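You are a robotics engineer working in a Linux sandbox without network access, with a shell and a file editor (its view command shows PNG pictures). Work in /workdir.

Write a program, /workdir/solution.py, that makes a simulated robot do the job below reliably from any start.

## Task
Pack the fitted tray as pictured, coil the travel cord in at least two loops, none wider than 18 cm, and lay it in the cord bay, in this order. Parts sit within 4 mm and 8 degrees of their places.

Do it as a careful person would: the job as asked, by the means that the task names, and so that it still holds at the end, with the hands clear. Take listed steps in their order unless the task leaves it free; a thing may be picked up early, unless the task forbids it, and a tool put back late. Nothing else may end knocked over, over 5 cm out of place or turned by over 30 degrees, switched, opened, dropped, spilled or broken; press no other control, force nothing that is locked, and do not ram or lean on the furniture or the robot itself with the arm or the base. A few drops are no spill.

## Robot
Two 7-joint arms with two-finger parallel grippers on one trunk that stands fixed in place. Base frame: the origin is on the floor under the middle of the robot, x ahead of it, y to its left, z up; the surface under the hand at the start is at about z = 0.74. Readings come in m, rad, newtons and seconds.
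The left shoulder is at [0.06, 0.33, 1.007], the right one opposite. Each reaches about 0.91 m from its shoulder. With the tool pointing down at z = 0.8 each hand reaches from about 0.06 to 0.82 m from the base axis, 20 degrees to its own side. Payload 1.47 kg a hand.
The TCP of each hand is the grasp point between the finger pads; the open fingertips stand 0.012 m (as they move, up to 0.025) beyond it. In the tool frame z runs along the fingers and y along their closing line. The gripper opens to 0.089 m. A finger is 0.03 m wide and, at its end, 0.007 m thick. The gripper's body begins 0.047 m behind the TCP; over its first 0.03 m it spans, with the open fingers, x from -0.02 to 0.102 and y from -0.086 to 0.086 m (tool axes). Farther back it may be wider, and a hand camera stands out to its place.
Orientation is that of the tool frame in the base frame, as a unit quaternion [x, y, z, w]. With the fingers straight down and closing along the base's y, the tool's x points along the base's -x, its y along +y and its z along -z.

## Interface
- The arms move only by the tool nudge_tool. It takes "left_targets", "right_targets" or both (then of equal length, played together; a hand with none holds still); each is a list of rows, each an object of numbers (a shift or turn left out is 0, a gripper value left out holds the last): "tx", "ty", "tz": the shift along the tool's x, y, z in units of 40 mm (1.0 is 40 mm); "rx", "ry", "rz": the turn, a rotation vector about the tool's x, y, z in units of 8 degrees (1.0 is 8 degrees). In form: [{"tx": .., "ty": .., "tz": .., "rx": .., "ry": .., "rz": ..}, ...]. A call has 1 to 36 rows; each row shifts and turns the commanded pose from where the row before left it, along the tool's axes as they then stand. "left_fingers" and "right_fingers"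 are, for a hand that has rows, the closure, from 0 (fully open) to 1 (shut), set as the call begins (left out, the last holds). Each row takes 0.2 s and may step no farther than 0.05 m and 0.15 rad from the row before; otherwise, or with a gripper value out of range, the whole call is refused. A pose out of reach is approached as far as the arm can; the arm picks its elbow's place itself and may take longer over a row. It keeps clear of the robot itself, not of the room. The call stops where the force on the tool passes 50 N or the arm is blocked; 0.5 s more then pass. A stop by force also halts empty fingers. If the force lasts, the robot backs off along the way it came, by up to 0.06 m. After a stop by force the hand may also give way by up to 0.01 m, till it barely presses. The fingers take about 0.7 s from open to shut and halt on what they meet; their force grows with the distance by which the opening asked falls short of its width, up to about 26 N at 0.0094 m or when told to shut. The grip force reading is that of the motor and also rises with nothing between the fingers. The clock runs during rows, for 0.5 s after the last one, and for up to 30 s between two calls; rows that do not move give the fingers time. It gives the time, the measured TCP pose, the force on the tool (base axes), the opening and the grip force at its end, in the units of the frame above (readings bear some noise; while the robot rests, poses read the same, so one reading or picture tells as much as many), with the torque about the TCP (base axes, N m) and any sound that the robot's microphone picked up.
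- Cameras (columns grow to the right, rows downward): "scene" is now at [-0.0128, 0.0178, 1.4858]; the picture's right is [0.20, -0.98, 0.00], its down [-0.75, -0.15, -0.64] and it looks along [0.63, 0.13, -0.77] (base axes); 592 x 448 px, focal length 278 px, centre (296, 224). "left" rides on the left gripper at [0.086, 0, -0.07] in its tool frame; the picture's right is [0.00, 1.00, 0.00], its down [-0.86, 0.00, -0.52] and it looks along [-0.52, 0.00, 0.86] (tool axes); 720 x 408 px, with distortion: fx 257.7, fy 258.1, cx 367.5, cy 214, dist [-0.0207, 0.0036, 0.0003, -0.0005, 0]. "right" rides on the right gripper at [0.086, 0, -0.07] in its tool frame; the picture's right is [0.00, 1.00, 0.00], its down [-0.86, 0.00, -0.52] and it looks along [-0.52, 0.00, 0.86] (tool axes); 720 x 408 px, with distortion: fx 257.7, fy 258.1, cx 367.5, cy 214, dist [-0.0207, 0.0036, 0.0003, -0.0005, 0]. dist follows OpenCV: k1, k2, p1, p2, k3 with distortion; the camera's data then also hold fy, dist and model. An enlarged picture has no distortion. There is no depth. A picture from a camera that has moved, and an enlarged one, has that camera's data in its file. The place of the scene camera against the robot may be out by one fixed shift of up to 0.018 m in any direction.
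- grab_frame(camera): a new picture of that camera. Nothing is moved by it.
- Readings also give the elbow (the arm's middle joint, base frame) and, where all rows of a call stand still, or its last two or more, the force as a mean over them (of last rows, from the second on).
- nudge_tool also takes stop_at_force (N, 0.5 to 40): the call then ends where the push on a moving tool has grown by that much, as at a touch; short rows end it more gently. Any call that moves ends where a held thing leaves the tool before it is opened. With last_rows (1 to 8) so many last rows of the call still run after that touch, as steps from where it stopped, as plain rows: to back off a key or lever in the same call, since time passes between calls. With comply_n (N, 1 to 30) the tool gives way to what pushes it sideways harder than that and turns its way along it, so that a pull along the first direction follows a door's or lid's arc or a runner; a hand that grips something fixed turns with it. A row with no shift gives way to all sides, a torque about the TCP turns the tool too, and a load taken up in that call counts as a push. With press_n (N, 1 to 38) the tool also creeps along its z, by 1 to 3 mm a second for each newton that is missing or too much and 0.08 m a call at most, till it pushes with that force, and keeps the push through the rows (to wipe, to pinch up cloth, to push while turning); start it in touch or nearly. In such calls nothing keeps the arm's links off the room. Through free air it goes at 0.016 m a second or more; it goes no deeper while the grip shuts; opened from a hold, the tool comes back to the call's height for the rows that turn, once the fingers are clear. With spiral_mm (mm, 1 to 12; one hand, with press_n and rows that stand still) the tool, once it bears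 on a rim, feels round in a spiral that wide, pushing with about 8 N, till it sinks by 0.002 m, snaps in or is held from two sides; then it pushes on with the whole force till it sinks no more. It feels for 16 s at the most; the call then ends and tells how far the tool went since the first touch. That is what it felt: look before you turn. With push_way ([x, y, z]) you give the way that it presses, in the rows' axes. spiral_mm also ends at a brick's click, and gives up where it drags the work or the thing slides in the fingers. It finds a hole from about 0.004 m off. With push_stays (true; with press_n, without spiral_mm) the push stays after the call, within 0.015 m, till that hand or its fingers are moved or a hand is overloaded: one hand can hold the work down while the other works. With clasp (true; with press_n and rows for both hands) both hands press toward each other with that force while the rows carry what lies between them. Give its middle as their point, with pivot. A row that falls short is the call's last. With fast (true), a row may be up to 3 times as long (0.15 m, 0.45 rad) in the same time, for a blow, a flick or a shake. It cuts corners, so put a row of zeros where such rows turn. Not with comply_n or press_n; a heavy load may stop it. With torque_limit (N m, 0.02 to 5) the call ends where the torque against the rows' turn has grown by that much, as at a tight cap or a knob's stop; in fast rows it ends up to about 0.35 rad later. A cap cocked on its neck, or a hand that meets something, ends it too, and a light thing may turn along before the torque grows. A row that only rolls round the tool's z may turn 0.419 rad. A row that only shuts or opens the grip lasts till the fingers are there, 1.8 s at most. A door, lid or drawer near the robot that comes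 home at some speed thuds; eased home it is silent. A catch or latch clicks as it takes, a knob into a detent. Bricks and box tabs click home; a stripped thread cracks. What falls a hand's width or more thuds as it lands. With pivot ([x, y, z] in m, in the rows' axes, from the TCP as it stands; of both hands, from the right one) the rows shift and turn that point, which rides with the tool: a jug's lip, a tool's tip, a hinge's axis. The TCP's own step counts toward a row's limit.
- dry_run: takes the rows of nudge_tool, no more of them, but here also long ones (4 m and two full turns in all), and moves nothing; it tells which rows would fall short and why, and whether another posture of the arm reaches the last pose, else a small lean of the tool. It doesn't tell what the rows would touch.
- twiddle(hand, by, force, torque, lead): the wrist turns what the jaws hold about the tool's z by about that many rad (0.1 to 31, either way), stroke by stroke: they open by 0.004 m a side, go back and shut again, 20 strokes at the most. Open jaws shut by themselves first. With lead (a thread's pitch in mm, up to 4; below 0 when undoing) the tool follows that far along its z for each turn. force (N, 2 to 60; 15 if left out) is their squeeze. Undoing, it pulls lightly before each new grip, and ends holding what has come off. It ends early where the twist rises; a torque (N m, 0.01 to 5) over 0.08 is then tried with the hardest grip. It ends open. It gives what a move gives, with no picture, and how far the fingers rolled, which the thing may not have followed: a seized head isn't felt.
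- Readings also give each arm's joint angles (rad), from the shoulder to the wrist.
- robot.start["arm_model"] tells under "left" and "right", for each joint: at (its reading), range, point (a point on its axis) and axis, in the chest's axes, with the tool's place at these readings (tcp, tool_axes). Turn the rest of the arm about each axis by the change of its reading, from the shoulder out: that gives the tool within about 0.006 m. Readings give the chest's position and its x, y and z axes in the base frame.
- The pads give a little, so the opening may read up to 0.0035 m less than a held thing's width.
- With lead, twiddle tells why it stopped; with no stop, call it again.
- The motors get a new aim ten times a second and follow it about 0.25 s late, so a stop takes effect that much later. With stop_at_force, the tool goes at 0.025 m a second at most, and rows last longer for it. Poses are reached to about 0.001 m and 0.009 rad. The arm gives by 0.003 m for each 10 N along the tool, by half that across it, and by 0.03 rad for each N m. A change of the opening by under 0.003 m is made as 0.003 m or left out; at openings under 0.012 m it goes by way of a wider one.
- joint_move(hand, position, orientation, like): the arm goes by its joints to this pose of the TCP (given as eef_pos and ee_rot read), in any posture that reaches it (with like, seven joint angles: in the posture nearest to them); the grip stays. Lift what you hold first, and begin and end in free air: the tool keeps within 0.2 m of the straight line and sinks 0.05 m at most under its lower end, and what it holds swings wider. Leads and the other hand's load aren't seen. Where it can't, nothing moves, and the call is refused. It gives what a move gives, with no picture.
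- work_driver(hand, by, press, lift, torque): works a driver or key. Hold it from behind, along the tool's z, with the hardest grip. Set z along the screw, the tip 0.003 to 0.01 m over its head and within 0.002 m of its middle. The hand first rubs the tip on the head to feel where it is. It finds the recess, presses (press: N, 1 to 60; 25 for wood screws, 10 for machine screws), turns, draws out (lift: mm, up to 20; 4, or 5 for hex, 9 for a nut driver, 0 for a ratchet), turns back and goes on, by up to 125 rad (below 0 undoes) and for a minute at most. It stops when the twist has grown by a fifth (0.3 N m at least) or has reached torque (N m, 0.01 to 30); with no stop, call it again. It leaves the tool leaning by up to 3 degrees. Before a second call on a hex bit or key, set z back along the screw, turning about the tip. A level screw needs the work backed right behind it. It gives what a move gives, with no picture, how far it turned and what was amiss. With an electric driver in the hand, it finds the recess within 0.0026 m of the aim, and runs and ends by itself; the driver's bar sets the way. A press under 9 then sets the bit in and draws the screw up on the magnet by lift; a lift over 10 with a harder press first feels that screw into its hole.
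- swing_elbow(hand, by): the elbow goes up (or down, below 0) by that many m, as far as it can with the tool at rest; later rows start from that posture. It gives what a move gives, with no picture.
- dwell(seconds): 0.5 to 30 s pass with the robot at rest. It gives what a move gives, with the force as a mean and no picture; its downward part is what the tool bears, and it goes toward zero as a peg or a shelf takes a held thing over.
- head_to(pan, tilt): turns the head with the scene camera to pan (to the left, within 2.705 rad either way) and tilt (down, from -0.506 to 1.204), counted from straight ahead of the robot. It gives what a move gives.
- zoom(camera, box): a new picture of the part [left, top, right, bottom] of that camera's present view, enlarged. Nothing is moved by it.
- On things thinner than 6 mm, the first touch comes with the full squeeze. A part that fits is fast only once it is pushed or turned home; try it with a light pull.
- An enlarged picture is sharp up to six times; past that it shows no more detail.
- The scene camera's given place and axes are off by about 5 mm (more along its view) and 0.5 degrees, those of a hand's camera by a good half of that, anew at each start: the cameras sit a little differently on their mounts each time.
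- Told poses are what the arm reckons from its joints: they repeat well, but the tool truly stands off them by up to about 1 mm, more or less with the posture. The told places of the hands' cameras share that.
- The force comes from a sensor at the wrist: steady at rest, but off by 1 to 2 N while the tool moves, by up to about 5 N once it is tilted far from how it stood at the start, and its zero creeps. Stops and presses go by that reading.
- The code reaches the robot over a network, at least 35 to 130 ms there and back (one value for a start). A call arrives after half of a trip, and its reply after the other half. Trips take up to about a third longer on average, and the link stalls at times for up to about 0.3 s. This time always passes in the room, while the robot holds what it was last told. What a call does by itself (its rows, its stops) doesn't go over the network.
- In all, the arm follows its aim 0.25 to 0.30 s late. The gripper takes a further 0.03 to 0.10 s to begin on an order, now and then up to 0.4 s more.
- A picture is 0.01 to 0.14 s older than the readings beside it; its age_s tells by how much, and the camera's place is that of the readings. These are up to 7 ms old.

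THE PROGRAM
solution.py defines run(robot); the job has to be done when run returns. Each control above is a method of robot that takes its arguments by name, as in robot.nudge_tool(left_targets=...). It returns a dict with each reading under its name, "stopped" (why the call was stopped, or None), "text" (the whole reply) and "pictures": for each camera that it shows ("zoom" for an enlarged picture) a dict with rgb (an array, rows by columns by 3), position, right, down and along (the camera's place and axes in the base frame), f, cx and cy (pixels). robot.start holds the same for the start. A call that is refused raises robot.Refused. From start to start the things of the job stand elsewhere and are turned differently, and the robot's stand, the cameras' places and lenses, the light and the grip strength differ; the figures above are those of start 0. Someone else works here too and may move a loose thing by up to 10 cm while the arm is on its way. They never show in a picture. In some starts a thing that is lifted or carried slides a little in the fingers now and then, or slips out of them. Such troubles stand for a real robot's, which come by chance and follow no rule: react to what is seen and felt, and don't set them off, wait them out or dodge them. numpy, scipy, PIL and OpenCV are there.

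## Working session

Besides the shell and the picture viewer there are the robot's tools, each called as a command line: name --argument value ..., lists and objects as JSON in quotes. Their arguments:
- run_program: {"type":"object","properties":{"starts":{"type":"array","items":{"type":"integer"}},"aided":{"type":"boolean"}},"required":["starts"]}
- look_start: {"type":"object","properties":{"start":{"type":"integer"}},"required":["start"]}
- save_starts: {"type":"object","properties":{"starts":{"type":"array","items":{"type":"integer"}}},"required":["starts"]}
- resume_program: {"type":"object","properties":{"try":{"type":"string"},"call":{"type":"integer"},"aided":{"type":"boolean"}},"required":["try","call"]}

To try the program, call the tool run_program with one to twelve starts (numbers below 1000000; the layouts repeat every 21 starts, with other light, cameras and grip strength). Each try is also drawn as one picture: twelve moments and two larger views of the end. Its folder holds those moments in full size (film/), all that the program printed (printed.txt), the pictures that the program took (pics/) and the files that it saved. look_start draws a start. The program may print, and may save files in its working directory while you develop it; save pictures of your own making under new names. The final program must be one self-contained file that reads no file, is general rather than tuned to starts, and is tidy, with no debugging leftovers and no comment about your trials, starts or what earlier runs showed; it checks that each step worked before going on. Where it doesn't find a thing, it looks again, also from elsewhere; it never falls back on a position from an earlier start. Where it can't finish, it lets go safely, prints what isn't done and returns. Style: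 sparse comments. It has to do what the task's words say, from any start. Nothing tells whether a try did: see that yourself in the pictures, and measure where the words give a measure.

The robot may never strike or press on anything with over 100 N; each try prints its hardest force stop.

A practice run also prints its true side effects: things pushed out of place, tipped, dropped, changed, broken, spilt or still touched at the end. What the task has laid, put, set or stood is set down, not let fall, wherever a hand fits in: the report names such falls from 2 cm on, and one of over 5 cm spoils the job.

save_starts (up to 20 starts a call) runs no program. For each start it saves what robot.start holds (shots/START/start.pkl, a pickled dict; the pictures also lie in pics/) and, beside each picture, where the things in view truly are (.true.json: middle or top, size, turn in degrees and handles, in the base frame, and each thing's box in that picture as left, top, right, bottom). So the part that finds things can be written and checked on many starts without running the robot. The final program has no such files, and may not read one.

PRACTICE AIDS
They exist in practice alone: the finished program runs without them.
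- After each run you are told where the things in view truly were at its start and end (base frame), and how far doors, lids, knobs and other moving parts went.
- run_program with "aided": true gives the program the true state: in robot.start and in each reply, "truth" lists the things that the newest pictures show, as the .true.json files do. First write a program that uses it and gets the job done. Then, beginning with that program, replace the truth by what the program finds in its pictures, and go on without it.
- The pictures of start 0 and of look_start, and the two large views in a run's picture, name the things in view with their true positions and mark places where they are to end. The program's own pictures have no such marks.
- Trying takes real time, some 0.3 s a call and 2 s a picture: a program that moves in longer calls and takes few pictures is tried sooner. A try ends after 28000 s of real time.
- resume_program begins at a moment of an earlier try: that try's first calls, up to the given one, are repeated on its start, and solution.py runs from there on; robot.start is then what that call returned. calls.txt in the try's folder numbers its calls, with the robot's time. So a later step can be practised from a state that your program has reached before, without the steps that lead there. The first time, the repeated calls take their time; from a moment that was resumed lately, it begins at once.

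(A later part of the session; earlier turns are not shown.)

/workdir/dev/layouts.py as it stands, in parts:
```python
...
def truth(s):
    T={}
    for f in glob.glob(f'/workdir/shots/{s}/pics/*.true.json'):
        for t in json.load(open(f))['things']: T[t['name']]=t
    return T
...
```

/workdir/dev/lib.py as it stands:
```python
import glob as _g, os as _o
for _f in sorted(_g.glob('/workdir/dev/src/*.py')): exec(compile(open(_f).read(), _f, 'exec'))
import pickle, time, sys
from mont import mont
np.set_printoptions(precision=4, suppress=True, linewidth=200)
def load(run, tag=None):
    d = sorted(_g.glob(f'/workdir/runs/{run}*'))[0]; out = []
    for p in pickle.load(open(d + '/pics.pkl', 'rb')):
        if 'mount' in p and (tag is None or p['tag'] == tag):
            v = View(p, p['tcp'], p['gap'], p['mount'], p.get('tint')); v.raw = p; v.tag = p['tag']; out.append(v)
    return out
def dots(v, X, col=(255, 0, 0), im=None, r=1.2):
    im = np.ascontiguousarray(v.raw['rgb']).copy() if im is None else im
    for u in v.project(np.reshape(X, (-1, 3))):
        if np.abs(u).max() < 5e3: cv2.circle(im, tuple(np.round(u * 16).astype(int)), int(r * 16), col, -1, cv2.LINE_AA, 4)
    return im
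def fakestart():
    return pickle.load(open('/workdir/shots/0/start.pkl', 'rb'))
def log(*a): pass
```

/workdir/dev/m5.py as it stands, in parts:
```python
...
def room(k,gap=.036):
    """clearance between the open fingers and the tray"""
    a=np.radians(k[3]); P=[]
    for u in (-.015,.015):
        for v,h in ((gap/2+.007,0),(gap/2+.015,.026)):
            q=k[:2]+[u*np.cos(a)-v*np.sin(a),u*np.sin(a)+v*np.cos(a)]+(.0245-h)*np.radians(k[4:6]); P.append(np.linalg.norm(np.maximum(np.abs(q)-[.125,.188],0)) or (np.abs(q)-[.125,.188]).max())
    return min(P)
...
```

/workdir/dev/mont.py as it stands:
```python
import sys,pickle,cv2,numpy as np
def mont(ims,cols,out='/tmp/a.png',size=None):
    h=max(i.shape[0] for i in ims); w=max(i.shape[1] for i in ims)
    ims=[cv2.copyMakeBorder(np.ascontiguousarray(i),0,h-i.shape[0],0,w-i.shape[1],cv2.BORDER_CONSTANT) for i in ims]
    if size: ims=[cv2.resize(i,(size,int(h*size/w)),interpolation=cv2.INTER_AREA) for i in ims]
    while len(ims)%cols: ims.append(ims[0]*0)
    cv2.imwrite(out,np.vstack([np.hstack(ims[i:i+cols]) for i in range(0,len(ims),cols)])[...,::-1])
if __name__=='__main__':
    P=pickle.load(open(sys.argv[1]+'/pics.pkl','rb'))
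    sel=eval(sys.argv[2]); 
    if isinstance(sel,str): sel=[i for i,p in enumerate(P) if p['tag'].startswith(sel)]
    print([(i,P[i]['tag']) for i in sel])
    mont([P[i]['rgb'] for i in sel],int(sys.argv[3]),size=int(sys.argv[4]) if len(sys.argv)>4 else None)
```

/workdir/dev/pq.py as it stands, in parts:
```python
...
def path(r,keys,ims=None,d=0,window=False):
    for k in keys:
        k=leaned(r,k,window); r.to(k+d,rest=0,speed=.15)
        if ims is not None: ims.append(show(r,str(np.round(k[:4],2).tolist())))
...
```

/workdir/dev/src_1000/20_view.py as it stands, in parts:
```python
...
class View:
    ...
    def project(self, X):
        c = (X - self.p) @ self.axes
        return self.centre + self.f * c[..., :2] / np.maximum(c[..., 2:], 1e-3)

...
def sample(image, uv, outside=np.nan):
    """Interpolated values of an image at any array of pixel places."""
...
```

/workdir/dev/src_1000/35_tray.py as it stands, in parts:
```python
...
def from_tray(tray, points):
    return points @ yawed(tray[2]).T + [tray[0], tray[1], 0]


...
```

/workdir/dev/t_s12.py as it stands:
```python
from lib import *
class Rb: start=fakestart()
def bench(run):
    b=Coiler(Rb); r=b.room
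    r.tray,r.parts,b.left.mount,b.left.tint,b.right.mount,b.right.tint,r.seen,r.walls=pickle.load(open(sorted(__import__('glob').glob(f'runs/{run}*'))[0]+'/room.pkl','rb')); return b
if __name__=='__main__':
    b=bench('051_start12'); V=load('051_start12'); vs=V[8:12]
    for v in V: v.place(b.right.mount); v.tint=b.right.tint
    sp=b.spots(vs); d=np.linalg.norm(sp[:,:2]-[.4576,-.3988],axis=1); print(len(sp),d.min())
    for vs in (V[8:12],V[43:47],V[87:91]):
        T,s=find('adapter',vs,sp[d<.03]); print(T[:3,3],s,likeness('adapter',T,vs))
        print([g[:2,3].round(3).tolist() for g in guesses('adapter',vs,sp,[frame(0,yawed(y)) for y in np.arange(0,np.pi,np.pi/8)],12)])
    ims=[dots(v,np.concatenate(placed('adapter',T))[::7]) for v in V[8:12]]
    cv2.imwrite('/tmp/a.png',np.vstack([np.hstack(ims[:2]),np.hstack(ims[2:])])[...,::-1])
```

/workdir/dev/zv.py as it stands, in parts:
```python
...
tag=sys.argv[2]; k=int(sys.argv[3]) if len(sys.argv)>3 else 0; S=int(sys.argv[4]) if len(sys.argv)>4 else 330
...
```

```bash
cd /workdir && cat dev/zv.py; cat > dev/zv2.py <<'E'
import sys; sys.path.insert(0,'/workdir/dev')
from lib import *
import glob
# zv2.py "RUN:tag[:view] ..." size cols
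ims=[]; size=int(sys.argv[2])
for item in sys.argv[1].split():
    run,tag,*k=item.split(':'); vs=load(run,tag); v=vs[int(k[0]) if k else 0]
    tray=pickle.load(open(sorted(glob.glob(f'/workdir/runs/{run}*'))[0]+'/room.pkl','rb'))[0]
    g=np.stack(np.meshgrid(np.linspace(-.15,.08,size),np.linspace(.01,-.22,size)),-1); g=np.concatenate([g,np.full((size,size,1),.76)],-1)
    im=np.nan_to_num(sample(v.raw['rgb'].astype(np.float32),v.project(from_tray(tray,g)))).astype(np.uint8)
    cv2.putText(im,item[4:],(5,15),0,.5,(255,0,0),1); ims.append(im)
mont(ims,int(sys.argv[3]))
E
python3 dev/zv2.py "056_start49:z0 056_start49:z1 056_start49:z2 056_start49:z3 056_start49:z4 056_start38:z0 056_start38:z1 056_start39:z0 056_start39:z1 056_start47:z0" 320 5
```

```text
from t_s12 import *
import glob
# zv.py RUNS tag [view] : crops round the bay with saved trace
ims=[]; runs=[]
for r in sys.argv[1].split(','): runs+=[x.split('/')[-1] for x in sorted(glob.glob(f'runs/{r}*'))]
tag=sys.argv[2]; k=int(sys.argv[3]) if len(sys.argv)>3 else 0; S=int(sys.argv[4]) if len(sys.argv)>4 else 330
for run in runs:
    P=[p for p in pickle.load(open(f'runs/{run}/pics.pkl','rb')) if p['tag']==tag]
    if not P: continue
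    im=np.ascontiguousarray(P[k]['rgb']); H,W=im.shape[:2]; im=im[:int(.8*H),int(W*.5-.45*H):int(W*.5+.45*H)]
    im=cv2.resize((255*(im/255)**.75).astype(np.uint8),(S,S*8//9),interpolation=cv2.INTER_AREA); cv2.putText(im,run[-2:],(4,16),0,.6,(255,0,0),2); ims.append(im)
c=min(4,len(ims))
while len(ims)%c: ims.append(ims[0]*0)
cv2.imwrite('/tmp/a.png',np.vstack([np.hstack(ims[i:i+c]) for i in range(0,len(ims),c)])[...,::-1])
```

View /tmp/a.png

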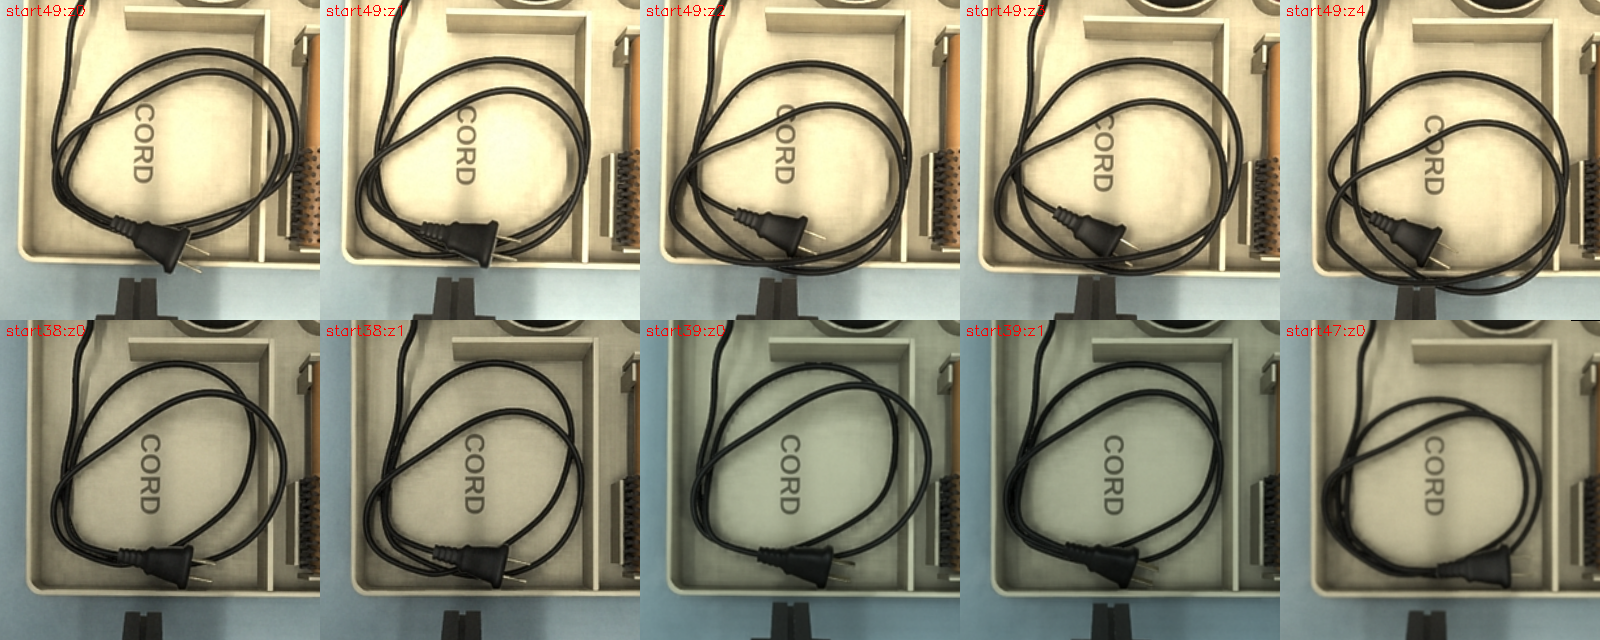

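```bash
cd /workdir && cat > dev/t_w.py <<'E'
import sys; sys.path.insert(0,'/workdir/dev')
from lib import *
ims=[]
for run in sys.argv[1].split():
    vs=load(run,'w')
    for i in eval(sys.argv[2]):
        im=np.ascontiguousarray(vs[i].raw['rgb']); H,W=im.shape[:2]; im=im[:,int(W*.2):int(W*.8)].copy(); im=(255*(im/255)**.75).astype(np.uint8); cv2.putText(im,f'{run[-2:]} {i}',(5,25),0,.8,(255,0,0),2); ims.append(im)
mont(ims,int(sys.argv[3]),size=int(sys.argv[4]))
E
python3 dev/t_w.py "056_start49 056_start38 056_start39 056_start47" "[1,5,7,-1]" 4 380
```

```text
(no output)
```

View /tmp/a.png

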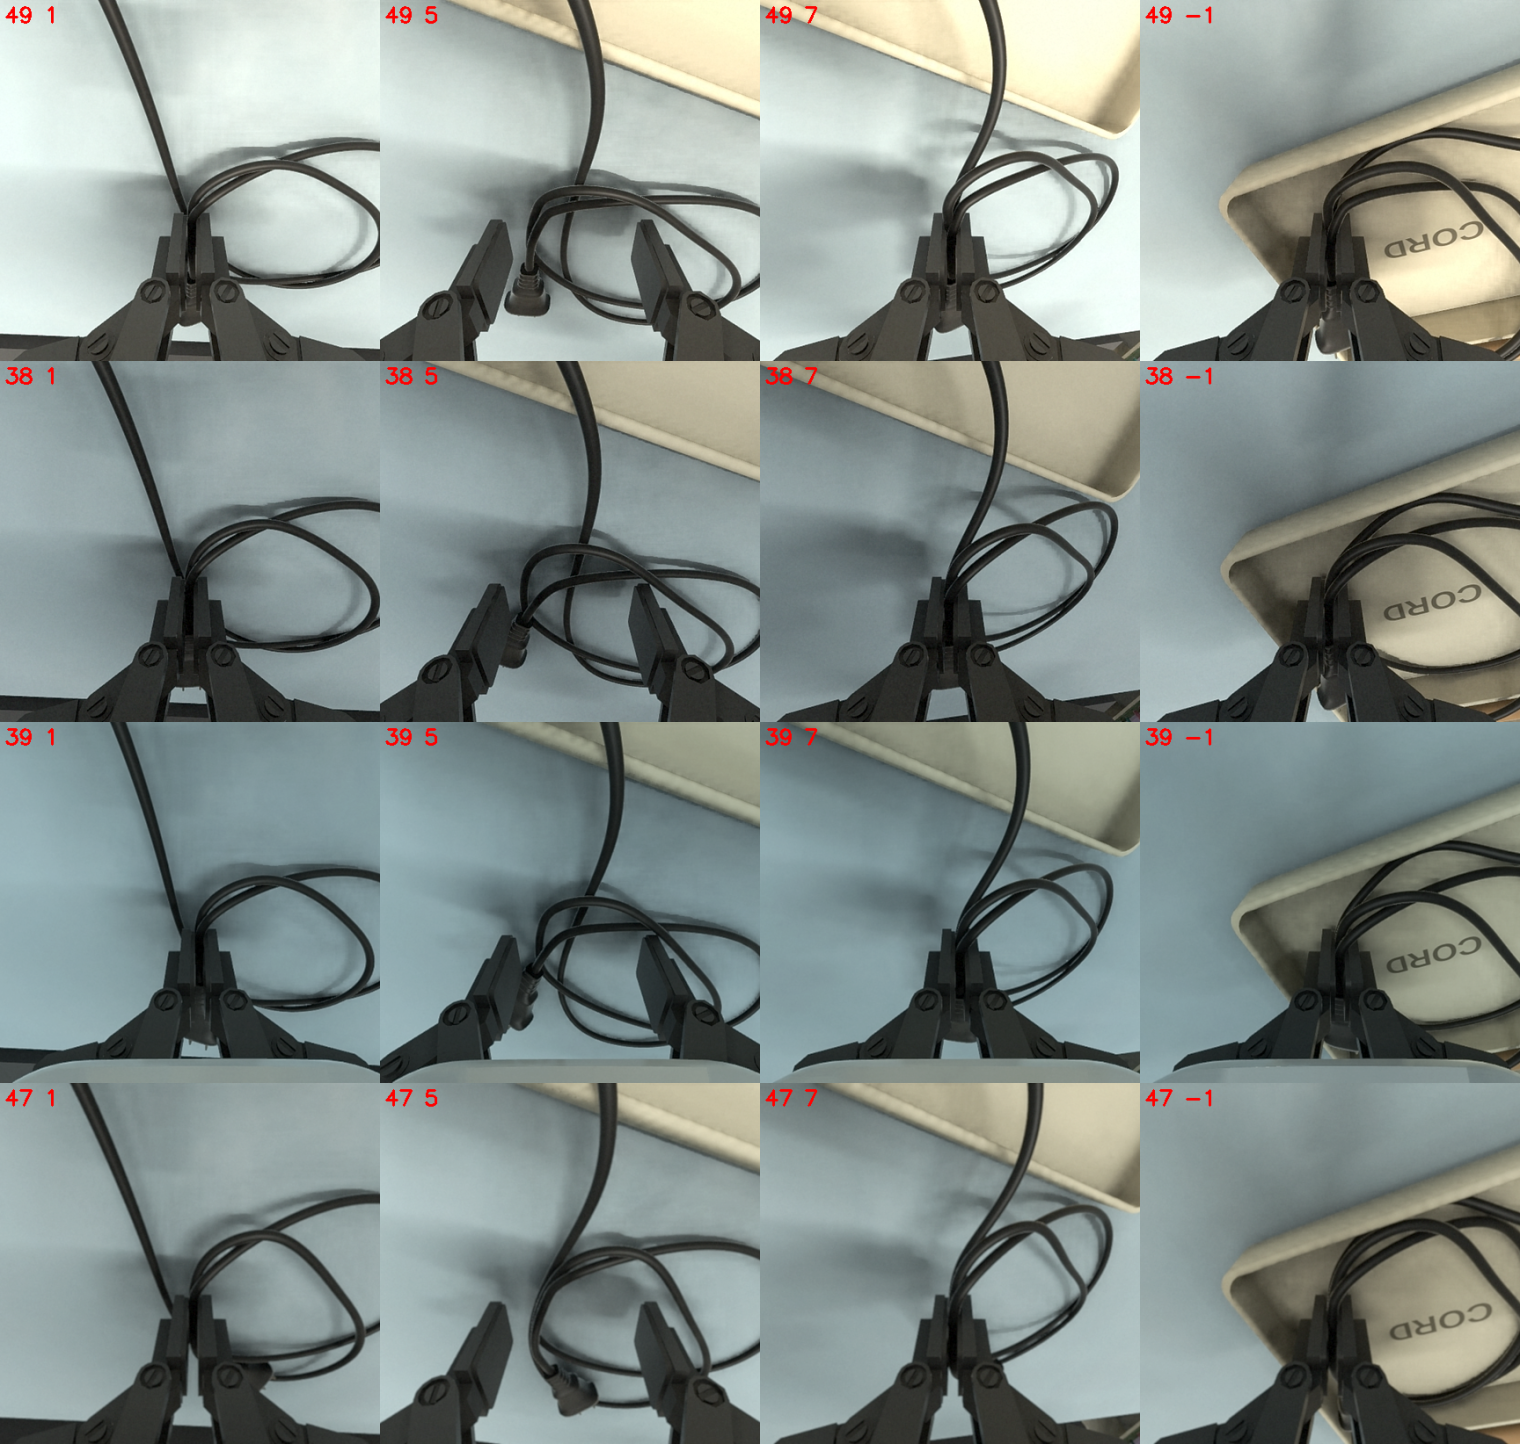

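```bash
cd /workdir && for s in runs/055_start* runs/056_start{38,39,47,49}; do echo $(basename $s) $(grep "^trace.*\] \[" $s/log.txt | awk '{for(i=1;i<=NF;i++) if($i ~ /^\[0\.[0-9]+\]$/) printf "%s ", $i; printf "| "}') $(grep -m1 "^coiled" $s/log.txt | sed 's/coiled? [0-9. ]*turns//; s/#.*//'); done
```

```text
055_start25 [0.6169] [0.0579] | [0.541] [0.0918] | 1.42 [0.2556] z 0.768 0.8 [-0.094 -0.0164 0.7831] out 0.0463 16
055_start26 [0.6189] [0.0439] | [0.6648] | [0.6648] [0.008] | 2.18 [0.1548 0.1655] z 0.762 0.784 [-0.0792 -0.1646 0.7458] out 0.0085 84
055_start27 [0.6328] [0.0519] | 2.22 [0.1549 0.1616] z 0.751 0.756 [-0.0617 -0.1734 0.746 ] out 0.0001 37
055_start28 [0.6169] [0.0559] | [0.523] [0.0579] | [0.537] [0.0519] | [0.539] [0.0439] | 0.86 [0.2139 0.1557] z 0.76 0.78 [-0.0756 -0.1612 0.7704] out 0.041 64
055_start29 [0.6069] [0.0559] | [0.6209] [0.0379] | [0.6229] [0.0499] | 0.23 [0.2918] z 0.773 0.795 [-0.1522 -0.0813 0.7462] out 0.0424 80
055_start30 [0.6289] [0.0559] | [0.569] [0.1358] | [0.573] [0.1298] | 1.89 [0.149 0.1975] z 0.768 0.826 [-0.0986 -0.0684 0.7455] out 0.024 39
055_start31 [0.6269] [0.0539] | 1.98 [0.1451 0.1966] z 0.763 0.827 [-0.108 -0.1093 0.7581] out 0.0294 39
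055_start32 [0.6269] [0.0539] | 2.31 [0.1496 0.1615] z 0.752 0.76 [-0.0452 -0.1712 0.7487] out 0.0002 57
055_start33 [0.6229] [0.0619] | [0.5809] [0.0878] | [0.582] [0.09] | [0.573] [0.0998] | 2.23 [0.1581 0.1543] z 0.757 0.785 [-0.0507 -0.1719 0.75 ] out 0.0071 80
055_start34 [0.6269] [0.0619] | [0.571] [0.1138] | [0.6049] [0.0599] | 1.76 [0.2278] z 0.764 0.795 [-0.0247 0.0072 0.7851] out 0.0338 82
055_start35 [0.6109] [0.0539] | [0.6229] [0.0339] | [0.6249] [0.0539] | [0.6808] [0.014] | 2.26 [0.1616 0.1608] z 0.761 0.78 [-0.0681 -0.1667 0.757 ] out 0.014 81
055_start36 [0.6229] [0.0579] | 2.15 [0.1621 0.177 ] z 0.767 0.79 [-0.0905 -0.1586 0.7504] out 0.0192 74
056_start38 [0.6089] [0.0539] | [0.6289] [0.0439] | 2.23 [0.1551 0.1667] z 0.755 0.782 [-0.0678 -0.1638 0.7504] out 0.0071 82
056_start39 [0.6169] [0.0539] | [0.6229] [0.0459] | [0.6448] [0.0559] | [0.6328] [0.0439] | 2.25 [0.1651 0.1643] z 0.757 0.785 [-0.0716 -0.1563 0.7462] out 0.0095 81
056_start47 [0.6348] [0.0499] | 2.31 [0.1607 0.1462] z 0.751 0.761 [-0.0405 -0.1703 0.7478] out 0.0001 78
056_start49 [0.6089] [0.0539] | [0.6169] [0.0439] | 2.22 [0.1651 0.1613] z 0.761 0.774 [-0.0645 -0.1591 0.7568] out 0.0241 80
```

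```bash
cd /workdir && cat > dev/t_p.py <<'E'
import sys; sys.path.insert(0,'/workdir/dev')
from lib import *
ims=[]
for item in sys.argv[1].split():
    run,idx=item.split(':'); vs=load(run)
    for i in eval('['+idx+']'):
        im=np.ascontiguousarray(vs[i].raw['rgb']).copy(); cv2.putText(im,f'{run[-2:]} {i}',(5,25),0,.8,(255,0,0),2); ims.append(im)
mont(ims,int(sys.argv[2]),size=int(sys.argv[3]))
E
grep -n -B12 -m1 "plan cap" runs/056_start40/log.txt | cut -c1-150; grep -n "adapter" runs/056_start49/log.txt | head -8 | cut -c1-150; python3 dev/t_p.py "056_start42:67,68,69 056_start40:66,67,68,72,73,74 056_start49:39,41,43" 3 520
```

```text
93-confirm spray [-0.8995 -0.4773  0.    ] 0.0 0.5 0.97 #59
94-gripped spray left 0.028 0.028 [0.4717 0.0285 0.4895] 27.9 #59
95-first [-0.259   0.1184  0.0254] [-0.     -0.7122  0.    ] 0.24 #60
96-carried lift 0.021 0.028 [-0.2 -0.3 -0.3] #60
97-second [ 0.4187  0.0314 -0.3233] [-0.      0.2701 -0.    ] 0.26 #61
98-down [-0.4335  0.3113 -0.2002] [-0.2 -0.4  0.5] #61
99-refit tray [-1.6 -0.2 -0.9] 0.54 #63
100-confirm spray [-0.1472  0.1607  0.    ] 0.0 0.68 0.96 #63
101-seated? spray [1.4 0.4 0. ] 0.0 #63
102-confirm cap [-0.0939 -0.048   0.    ] 0.0 0.92 0.93 #67
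103-confirm brush [-0.5521 -0.0105  0.    ] -0.0 0.81 0.68 #67
104-seated? cap [ -13.  -522.3  -54.3] 0.0 #67
105:plan cap right 0.87 tilt 15 spin -15 [ 0.6359 -0.0377  0.745 ] #67
4:search adapter [ 0.5897 -0.6158  0.74  ] [0. 0. 1.] [0.48 0.47] #12
11:confirm adapter [-0.0016  0.1184  0.    ] -0.6 0.97 0.5 #16
12:TRUEAT adapter [0.424, -0.366, 0.76] 0 -84.0 #16
13:search adapter [ 0.5897 -0.6186  0.74  ] [0. 0. 1.] [0.49 0.43] #16
30:confirm adapter [-3.2  2.9  0. ] -0.4 0.97 0.48 #25
31:TRUEAT adapter [0.424, -0.366, 0.76] 0 -84.0 #25
32:search adapter [ 0.5895 -0.6064  0.74  ] [0. 0. 1.] [0.45 0.34] #25
56:confirm adapter [-0.1053  0.6441  0.    ] -0.4 0.89 0.48 #39
```

View /tmp/a.png

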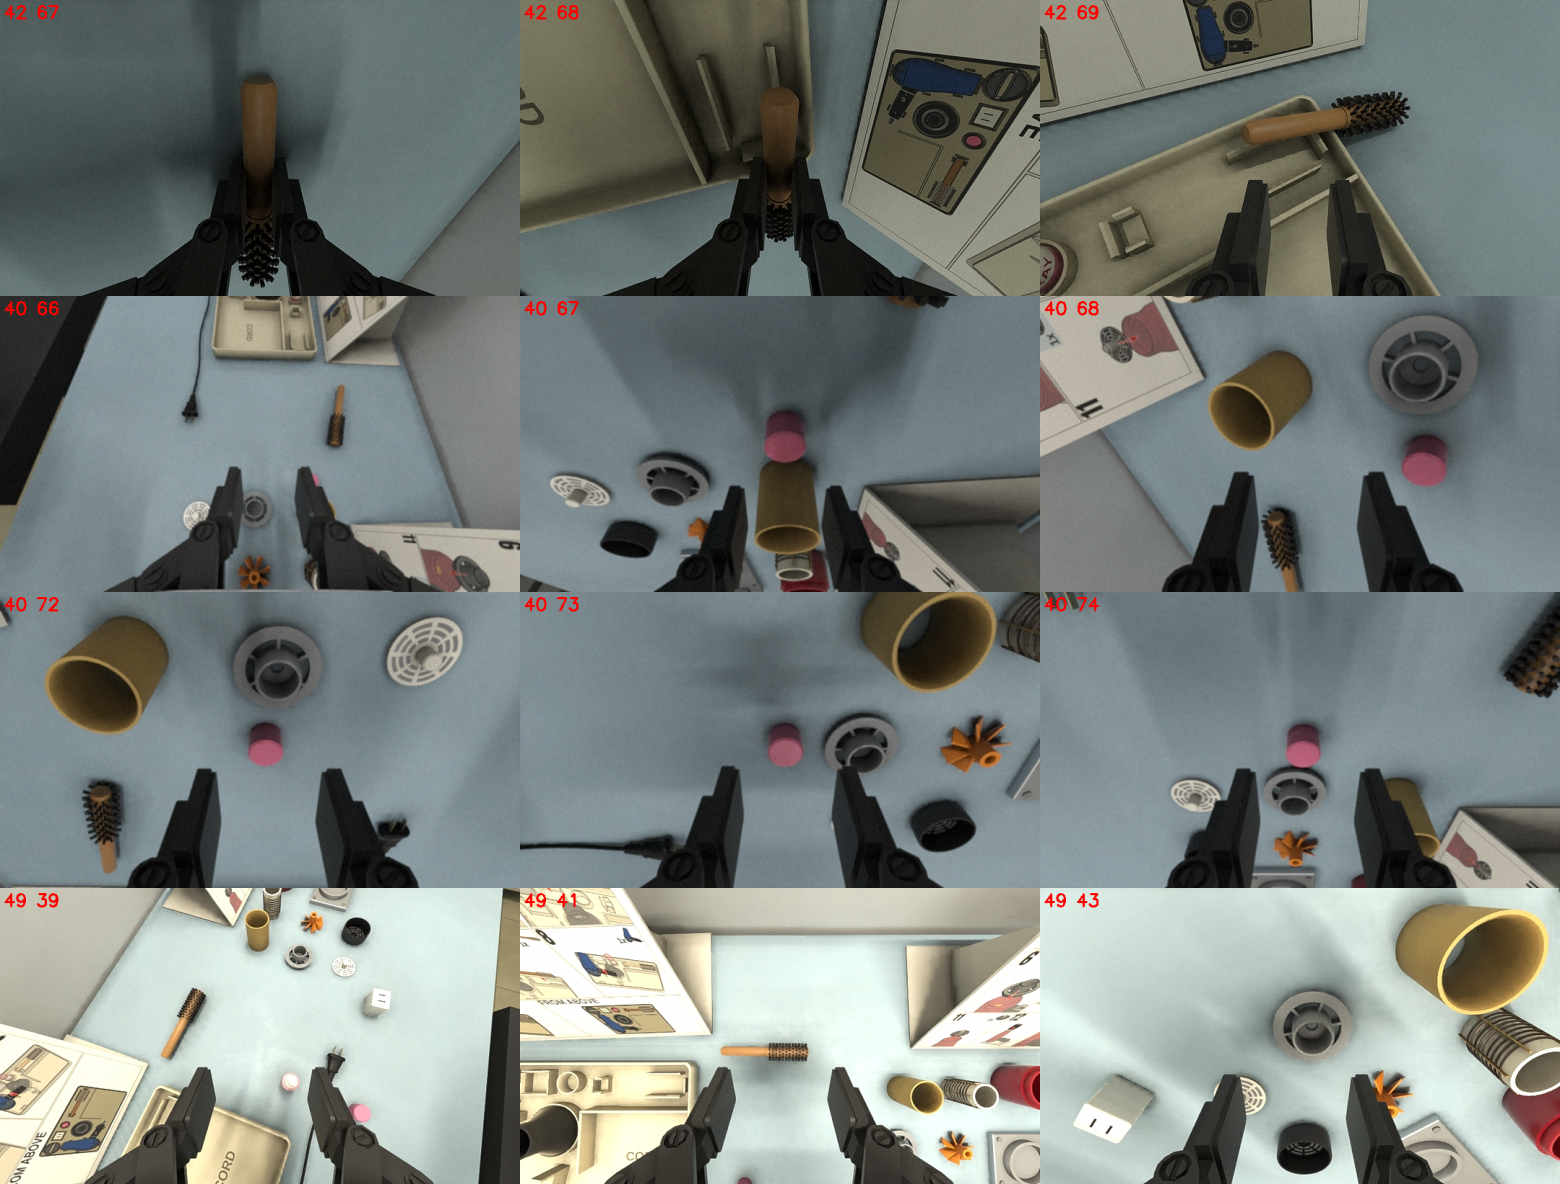

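```bash
cd /workdir && cat dev/src/30_fit.py dev/src/45_find.py; cat dev/t_s12.py | head -30
```

```text
# ---------------------------------------------------------------- fitting models to edges

def find_edges(image, uv, normals, reach, falling=False):
    """Distance along each normal to the nearest clear edge (bright to dark if falling), else NaN."""
    steps = np.arange(-reach - 1, reach + 1.1, 0.5)
    profile = sample(image, uv[:, None] + steps[:, None] * normals[:, None])
    slope = profile[:, :-2] - profile[:, 2:]
    slope = slope if falling else np.linalg.norm(slope, axis=2) / 1.7
    hidden, slope = np.isnan(slope).any(1), np.nan_to_num(slope)
    peaks = np.where((slope[:, 1:-1] >= slope[:, :-2]) & (slope[:, 1:-1] >= slope[:, 2:]), slope[:, 1:-1], 0)
    i = (np.sqrt(peaks.clip(0)) * np.exp(-0.5 * (steps[2:-2] / reach) ** 2)).argmax(1)
    a, b, c = (slope[np.arange(len(uv)), i + k] for k in range(3))
    offset = steps[i + 2] + 0.25 * np.clip((a - c) / (a - 2 * b + c - 1e-9), -1, 1)
    return np.where((peaks[np.arange(len(uv)), i] > 2) & ~hidden, offset, np.nan)


def settle(guess, spread, gather, reaches):
    """Robust fit; gather(x, reach) finds edges and gives their distances as a function of x.

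    Gives the parameters and the share of the visible edge points that agree with them."""
    guess, spread = np.array(guess, float), np.array(spread, float)
    x, error = guess, np.zeros(0)
    for reach in reaches:
        distances = gather(x, reach)
        error = distances(x)
        J = np.array([distances(x + 1e-5 * e) - error for e in np.eye(len(x))]).T / 1e-5
        found, step = ~np.isnan(error), np.zeros(len(x))
        J, r = J[found], error[found]
        for scale in np.geomspace(reach, max(0.5, reach / 6), 6):
            w = 0.3 / (1 + ((r + J @ step) / scale) ** 2) / max(1, reach / 3) ** 2
            step = -np.linalg.solve((J.T * w) @ J + np.diag(spread ** -2), J.T @ (w * r) + (x - guess) / spread ** 2)
        x = x + step
        error[found] += J @ step
    return x, (np.abs(error) < 1.2).sum() / max(len(error), 30)


def masked(view, pieces=()):
    """The picture with the gripper and these pieces blanked out."""
    image = view.rgb.copy()
    image[view.gripper() | view.cover(pieces)] = np.nan
    return image


# ---------------------------------------------------------------- finding the parts

# Logarithmic brightness, red/green and blue/green against the table, then the spread of each.
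PAINTS = {
    "table": (-0.15, 0.0, 0.0, 0.3, 0.02, 0.02),
    "tray": (-0.15, 0.17, -0.22, 0.4, 0.03, 0.04),
    "grey": (-0.7, 0.06, -0.02, 0.3, 0.025, 0.02),
    "white": (0.0, 0.1, -0.07, 0.35, 0.028, 0.025),
    "black": (-1.7, 0.06, -0.04, 0.45, 0.08, 0.07),
    "pink": (-0.3, 0.5, 0.08, 0.45, 0.17, 0.07),
    "wood": (-0.7, 0.31, -0.32, 0.45, 0.07, 0.11),
    "blue": (-0.7, -0.26, 0.36, 0.4, 0.11, 0.12),
}
# The tray throws warm light on what stands in it.
WARMED = {"grey": vec(0, 0.075, -0.08), "white": vec(0, 0.04, -0.045), "black": vec(0, 0.11, -0.11)}
COATS = {
    "diffuser": ["black grey"] * 3 + ["black"] * 2,
    "nozzle": ["grey"] * 4 + ["grey black"],
    "adapter": ["white grey", "white"],
    "spray": ["pink white", "white", "white"],
    "cap": ["pink"] * 2,
    "brush": ["wood", "wood", "wood black"],
    "dryer": ["blue black"] * 3 + ["blue"] * 5 + ["blue black"] * 7,
    "plug": ["black"] * 5,
}
POSTURES = {"dryer": frame(0.042 * UP, turn([0.24, 0.14, 0])), "plug": frame(0.009 * UP, np.eye(3))}
FALLS = {"nozzle": [(115, 0, 0)], "adapter": [(90, 0, 0), (0, 90, 0)], "spray": [(90, 0, 0)], "cap": [(90, 0, 0)]}
# The turn after which a part looks the same again; round parts have none.
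PERIODS = {"nozzle": np.pi, "adapter": np.pi, "brush": 2 * np.pi, "dryer": 2 * np.pi, "plug": 2 * np.pi}


def tones(image):
    r, g, b = np.moveaxis(np.log(image + 6), -1, 0)
    return np.stack([(r + g + b) / 3, r - g, b - g], -1)


def table_tint(views, tray):
    """The colour of the table in one camera's pictures, taken round the front of the tray."""
    spots = from_tray(tray, box_points(np.arange(-0.3, 0.1, 0.01), np.arange(-0.35, 0.35, 0.01), [TABLE]))
    spots = spots[(np.abs(to_tray(tray, spots)[:, :2]) > TRAY_HALF + 0.04).any(1)]
    return np.nanmedian(np.concatenate([tones(sample(masked(view), view.project(spots))) for view in views]), 0)


def paints(view):
    """How likely each pixel shows each paint; NaN on the gripper."""
    if view.paints is None:
        tone = tones(view.rgb) - view.tint.astype(np.float32)
        free = ~view.gripper()
        ground = [tone[..., 0][free & (np.abs(tone[..., 1:] - PAINTS[name][1:3]).max(2) < 0.04)] - brighter
                  for name, brighter in (("table", 0), ("tray", 0.12))]
        tone[..., 0] -= np.percentile(np.concatenate(ground + [np.zeros(200)]), 70)
        tone[(view.rgb.min(2) > 205) & (tone[..., 0] > 0.12), 1:] = PAINTS["white"][1:3]  # highlights lose their colour

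        def fit(name, shift=0):
            middle, spread = np.float32(PAINTS[name]).reshape(2, 3)
            return (1 + (((tone - middle - np.float32(shift)) / spread) ** 2).sum(2) / 8) ** -5.5 / spread.prod()

        fits = {name: fit(name) for name in PAINTS}
        for name, shift in WARMED.items():
            fits[name] = 0.55 * fits[name] + 0.25 * fit(name, shift / 2) + 0.2 * fit(name, shift)
        total = np.where(free, sum(fits.values()) + 3, np.nan)
        view.paints = {name: fits[name] / total for name in fits}
    return view.paints


def coat(view, names):
    return sum(paints(view)[name] for name in names.split())


def average(values, axis=None, default=0.0):
    """Mean of the known values, drawn toward the default where there are hardly any."""
    return (np.nansum(values, axis) + 0.5 * default) / (np.isfinite(values).sum(axis) + 0.5)


def likeness(name, T, views):
    """How well the colours inside the silhouette suit the part, in the worse half of the views."""
    rates = []
    for view in views:
        best = np.full(view.rgb.shape[:2], -1, np.float32)
        for piece, names in zip(placed(name, T), COATS[name]):
            mask = view.cover([piece.mean(0) + 0.9 * (piece - piece.mean(0))])
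            best[mask] = np.maximum(best[mask], coat(view, names)[mask])
        if (best >= 0).sum() > 80:
            rates.append(best[best >= 0].mean())
    return np.mean(sorted(rates)[:len(rates) // 2 + 1]) if rates else 0.0


def guesses(name, views, spots, postures, count=4):
    """Likely poses of a part that lies in one of the postures at one of the spots, by colour alone."""
    inner, outer, images = [], [], []
    for piece, names in zip(SHAPES[name], COATS[name]):
        way = piece[2::10] - piece.mean(0)
        inner.append(piece.mean(0) + 0.7 * way)
        outer.append(piece[2::10] + 0.008 * unit(way))
        images.append([coat(view, names) for view in views])

    def rate(points, pictures):
        return average(np.array([sample(image, view.project(points)) for view, image in zip(views, pictures)]), 0, 0.3)

    core = len(inner) // 2
    rated = []
    for posture in postures:
        turned = frame(moved(posture, inner[core].mean(0)) * [-1, -1, 0], np.eye(3)) @ posture
        rough = rate(spots[:, None] + moved(turned, inner[core][::3]), images[core]).mean(1)
        near = spots[np.argsort(-rough)[:min(2500, (rough > 0.35).sum() + 1)], None]
        score = np.mean([rate(near + moved(turned, a), pictures).mean(1) ** 2
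                         - 0.6 * rate(near + moved(turned, b), pictures).mean(1) ** 2
                         for a, b, pictures in zip(inner, outer, images)], 0)
        rated += [(score[i], near[i, 0], turned) for i in np.argsort(-score)[:150]]
    picks = []
    for _, spot, turned in sorted(rated, key=lambda entry: -entry[0]):
        alike = [np.abs(turned[:2, :2] - other[:2, :2]).max() for at, other in picks if np.abs(spot - at).max() < 0.025]
        if len(picks) < count and len(alike) < 2 and min(alike, default=1) > 0.6:
            picks.append((spot, turned))
    return [frame(spot, np.eye(3)) @ turned for spot, turned in picks]


def best_fit(name, starts, views, spread, reaches, **options):
    """The best pose reached from several starts, and its score from 0 to 1."""
    fits = [fit_shape(name, T, views, spread, reaches, **options) for T in starts]
    return max([(T, share * likeness(name, T, views)) for T, share in fits], key=lambda fit: fit[1])


def grounded(name, R, spot=(0, 0, 0)):
    """The pose of a part so turned that rests with its middle over the spot."""
    points = np.concatenate(SHAPES[name]) @ R.T
    return frame(spot - vec(*points.mean(0)[:2], points[:, 2].min()), R)


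def fallen(T):
    return T[2, 2] < 0.85


def find(name, views, spots, fall=None):
    """The best pose of a part that rests at one of the spots, upright or after this fall, and its score."""
    rest = POSTURES.get(name, np.eye(4)) if fall is None else grounded(name, turn(np.radians(fall)))
    period = PERIODS.get(name, 0.1) if fall is None else 2 * np.pi
    yaws = np.arange(0, period, np.pi / 16 if name in ("brush", "dryer", "plug", "spray") else np.pi / 8)
    spread = vec(0.01, 0.01, 0, 0, 0, 0.3 * (period > 1))
    starts = guesses(name, views, spots, [frame(0, yawed(yaw)) @ rest for yaw in yaws], 6 if period > 1 else 4)
    T, _ = best_fit(name, starts, views, spread, (7, 5, 3, 2))
    twists = {"nozzle": (0, -0.3, 0.3), "adapter": (0, np.pi / 2)}.get(name, (0,)) if fall is None else (0, np.pi, -0.4, 0.4)
    for _ in range(2):
        middle = moved(T, MIDDLES[name]) * [1, 1, 0]
        starts = [frame(middle + shift, yawed(twist)) @ frame(-middle, np.eye(3)) @ T
                  for twist in twists for shift in box_points((-0.002, 0.002), (-0.002, 0.002), [0])]
        T, score = best_fit(name, starts + [T], views, spread, (4, 2.5, 1.5, 1.5))
    return T, score


def loosened(name, T, views):
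    """The best pose near T of a part that may lean on something, and its score."""
    for lean in (0.4, 0.3, 0.15):
        about = frame(moved(T, MIDDLES[name]), np.eye(3))
        starts = [frame(0.015 * lean * UP, np.eye(3)) @ about @ frame(0, turn(lean * axis)) @ np.linalg.solve(about, T)
                  for axis in yawed(np.arange(6) * np.pi / 3)[:, :, 0]]
        T, score = best_fit(name, starts + [T], views, vec(0.01, 0.01, 0.01, 0.3, 0.3, 0.3), (20 * lean, 3, 2, 1.5), about=about)
    return T, score


def blemish(T, height, views):
    """How uneven a part's end face at this height looks; a middling value if no view faces it."""
    face = box_points(*[np.arange(-11, 12) / 1000] * 2, [height])
    face, rates = moved(T, face[np.hypot(face[:, 0], face[:, 1]) < 0.0115]), []
    for view in views:
        grey = sample(masked(view), view.project(face)).mean(1)
        if unit(view.p - face[0]) @ T[:3, 2] * (1 if height else -1) > 0.35 and np.isfinite(grey).all():
            rates.append(1 - np.divide(*np.percentile(grey, [3, 90])))
    return np.mean(rates) if rates else 0.3


def right_way_up(name, T, views):
    """The adapter and the cap have the same outline either way up; their holes tell the ends apart."""
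    height = SHAPES[name][-1][:, 2].max()
    holes_on_top = blemish(T, height, views) - blemish(T, 0, views)
    if holes_on_top * {"adapter": 1, "cap": -1}.get(name, 0) < 0:
        return T @ frame(height * UP, turn([np.pi, 0, 0]))
    return T


from lib import *
class Rb: start=fakestart()
def bench(run):
    b=Coiler(Rb); r=b.room
    r.tray,r.parts,b.left.mount,b.left.tint,b.right.mount,b.right.tint,r.seen,r.walls=pickle.load(open(sorted(__import__('glob').glob(f'runs/{run}*'))[0]+'/room.pkl','rb')); return b
if __name__=='__main__':
    b=bench('051_start12'); V=load('051_start12'); vs=V[8:12]
    for v in V: v.place(b.right.mount); v.tint=b.right.tint
    sp=b.spots(vs); d=np.linalg.norm(sp[:,:2]-[.4576,-.3988],axis=1); print(len(sp),d.min())
    for vs in (V[8:12],V[43:47],V[87:91]):
        T,s=find('adapter',vs,sp[d<.03]); print(T[:3,3],s,likeness('adapter',T,vs))
        print([g[:2,3].round(3).tolist() for g in guesses('adapter',vs,sp,[frame(0,yawed(y)) for y in np.arange(0,np.pi,np.pi/8)],12)])
    ims=[dots(v,np.concatenate(placed('adapter',T))[::7]) for v in V[8:12]]
    cv2.imwrite('/tmp/a.png',np.vstack([np.hstack(ims[:2]),np.hstack(ims[2:])])[...,::-1])
```

```bash
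cd /workdir && ls shots | tr '\n' ' '; ls runs | grep -E "^0(48|51|55|56)" | tr '\n' ' '; ls shots/0 shots/0/pics; cat dev/data.py | head -20; cat dev/t_find.py | head -30
```

```text
0 1 10 11 12 13 14 15 16 17 18 19 2 3 4 5 6 7 8 9 048_start10 048_start11 048_start8 048_start9 051_start12 051_start13 051_start14 051_start15 051_start16 051_start17 051_start18 051_start19 051_start21 051_start22 051_start23 051_start24 055_start25 055_start26 055_start27 055_start28 055_start29 055_start30 055_start31 055_start32 055_start33 055_start34 055_start35 055_start36 056_start37 056_start38 056_start39 056_start40 056_start42 056_start43 056_start44 056_start45 056_start46 056_start47 056_start48 056_start49 shots/0:
pics
start.pkl

shots/0/pics:
000_left.json
000_left.png
000_left.true.json
000_right.json
000_right.png
000_right.true.json
000_scene.json
000_scene.png
000_scene.true.json
from lib import *
import json,os
NAMES={'diffuser':'diffuser bowl','nozzle':'styling nozzle','adapter':'plug adapter','spray':'heat spray','cap':'heat spray cap','brush':'round brush','dryer':'blue travel dryer','plug':'travel dryer plug'}
class H:
    def __init__(s): s.mount=np.zeros(6)
def survey(s):
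    from layouts import truth
    V=load(f'014_start{s}'); f=f'/tmp/cal{s}.pkl'; L,R=H(),H(); hands=[L if v.tag in 'LD' else R for v in V]
    if not os.path.exists(f):
        for v in V: v.place(np.zeros(6))
        tray,sh=fit_tray(V,spot_tray(V[0]),hands=hands); pickle.dump((tray,L.mount,R.mount,sh),open(f,'wb'))
    tray,L.mount,R.mount,sh=pickle.load(open(f,'rb'))
    for v,h in zip(V,hands): v.place(h.mount)
    for h in (L,R):
        W=[v for v,k in zip(V,hands) if k is h]; t=table_tint(W,tray)
        for v in W: v.tint=t
    T=truth(s); T.update(json.load(open(f'/workdir/runs/014_start{s}/truth.json'))); P={}
    for n,k in NAMES.items():
        t=T[k]; P[n]=frame(vec(*t['centre'][:2],TABLE),yawed(np.radians(t['yaw'])))
    P['dryer']=frame(vec(tray[0]+.028,tray[1]+.393,.782),turn([.24,.14,-.022])); P['plug']=frame(P['plug'][:3,3]+[0,0,.009],yawed(-np.pi/2))
from data import *
for s in eval(sys.argv[1]):
    V,tray,P,sh=survey(s); o=f'{s} '
    for n in NAMES:
        W=[v for v in V if v.tag in ('D' if n=='dryer' else 'P')]
        sp=box_points(np.arange(.3,1.0,.005),np.arange(.2,.55,.005) if n=='dryer' else np.arange(-.62,-.05,.005),[TABLE]); t=time.time()
        T,sc=find(n,W,sp); t=time.time()-t
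        d=(T[:3,3]-P[n][:3,3])*1000; e=np.degrees(wrap(rotvec(T[:3,:3]@P[n][:3,:3].T)[2],PERIODS[n])) if n in PERIODS else 0
        bad=np.linalg.norm(d)>3 or abs(e)>6
        o+=f'{n[:3]} {sc:.2f}'+(f' !!({d[0]:.0f},{d[1]:.0f},{e:.0f})' if bad else '')
        if len(sys.argv)>2: o+='/%.2f'%find(n,W,sp[np.linalg.norm((sp-P[n][:3,3])[:,:2],axis=1)>(.09 if n in('brush','dryer') else .045)])[1]
        o+=f' {t:.1f}s| '
    print(o,flush=True)
```

```bash
cd /workdir && cat dev/layouts.py | head -20; python3 - <<'E'
import sys; sys.path.insert(0,'/workdir/dev')
from layouts import truth
for s in (37,38,39,40,42,43,44,45,46,47,48,49):
    T=truth(s%21); print(s,{k[:9]:(T[k]['centre'][:2],T[k]['yaw']) for k in ('plug adapter','heat spray cap','styling nozzle') if k in T})
E
```

```text
import json,glob,pickle,numpy as np
names=['fitted tray','diffuser bowl','styling nozzle','plug adapter','heat spray','heat spray cap','round brush','blue travel dryer','travel dryer plug']
def truth(s):
    T={}
    for f in glob.glob(f'/workdir/shots/{s}/pics/*.true.json'):
        for t in json.load(open(f))['things']: T[t['name']]=t
    return T
if __name__=='__main__':
  for s in range(20):
    T=truth(s); st=pickle.load(open(f'shots/{s}/start.pkl','rb'))
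    print(s,' '.join('%s(%.3f,%.3f,%d)'%(n.split()[-1][:4],*T[n]['centre'][:2],T[n]['yaw']) if n in T else '-' for n in names), st['left_eef_pos'],st['right_eef_pos'])
  print(st.keys())
  print({k:v for k,v in truth(3).items() if k not in names})
37 {'plug adap': ([0.572, -0.27], -60.0), 'heat spra': ([0.812, -0.332], 171.0), 'styling n': ([0.407, -0.372], -173.0)}
38 {'plug adap': ([0.86, -0.163], 63.0), 'heat spra': ([0.518, -0.379], -129.0), 'styling n': ([0.547, -0.264], -78.0)}
39 {'plug adap': ([0.602, -0.345], -95.0), 'heat spra': ([0.499, -0.358], -131.0), 'styling n': ([0.707, -0.404], -14.0)}
40 {'plug adap': ([0.882, -0.173], -18.0), 'heat spra': ([0.754, -0.433], 81.0), 'styling n': ([0.658, -0.203], -78.0)}
42 {'plug adap': ([0.645, -0.136], -63.0), 'heat spra': ([0.511, -0.308], -66.0), 'styling n': ([0.854, -0.149], 129.0)}
43 {'plug adap': ([0.474, -0.304], -165.0), 'heat spra': ([0.633, -0.273], 91.0), 'styling n': ([0.857, -0.168], 81.0)}
44 {'plug adap': ([0.889, -0.184], 78.0), 'heat spra': ([0.797, -0.196], 58.0), 'styling n': ([0.661, -0.195], -99.0)}
45 {'plug adap': ([0.934, -0.312], 179.0), 'heat spra': ([0.565, -0.367], 139.0), 'styling n': ([0.595, -0.205], -115.0)}
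46 {'plug adap': ([0.682, -0.306], -17.0), 'heat spra': ([0.588, -0.256], -99.0), 'styling n': ([0.568, -0.386], -30.0)}
47 {'plug adap': ([0.589, -0.185], -22.0), 'heat spra': ([0.419, -0.399], -164.0), 'styling n': ([0.672, -0.244], -92.0)}
48 {'plug adap': ([0.396, -0.276], 6.0), 'heat spra': ([0.623, -0.361], -149.0), 'styling n': ([0.921, -0.183], -130.0)}
49 {'plug adap': ([0.424, -0.366], -84.0), 'heat spra': ([0.403, -0.157], -163.0), 'styling n': ([0.897, -0.21], 29.0)}
```

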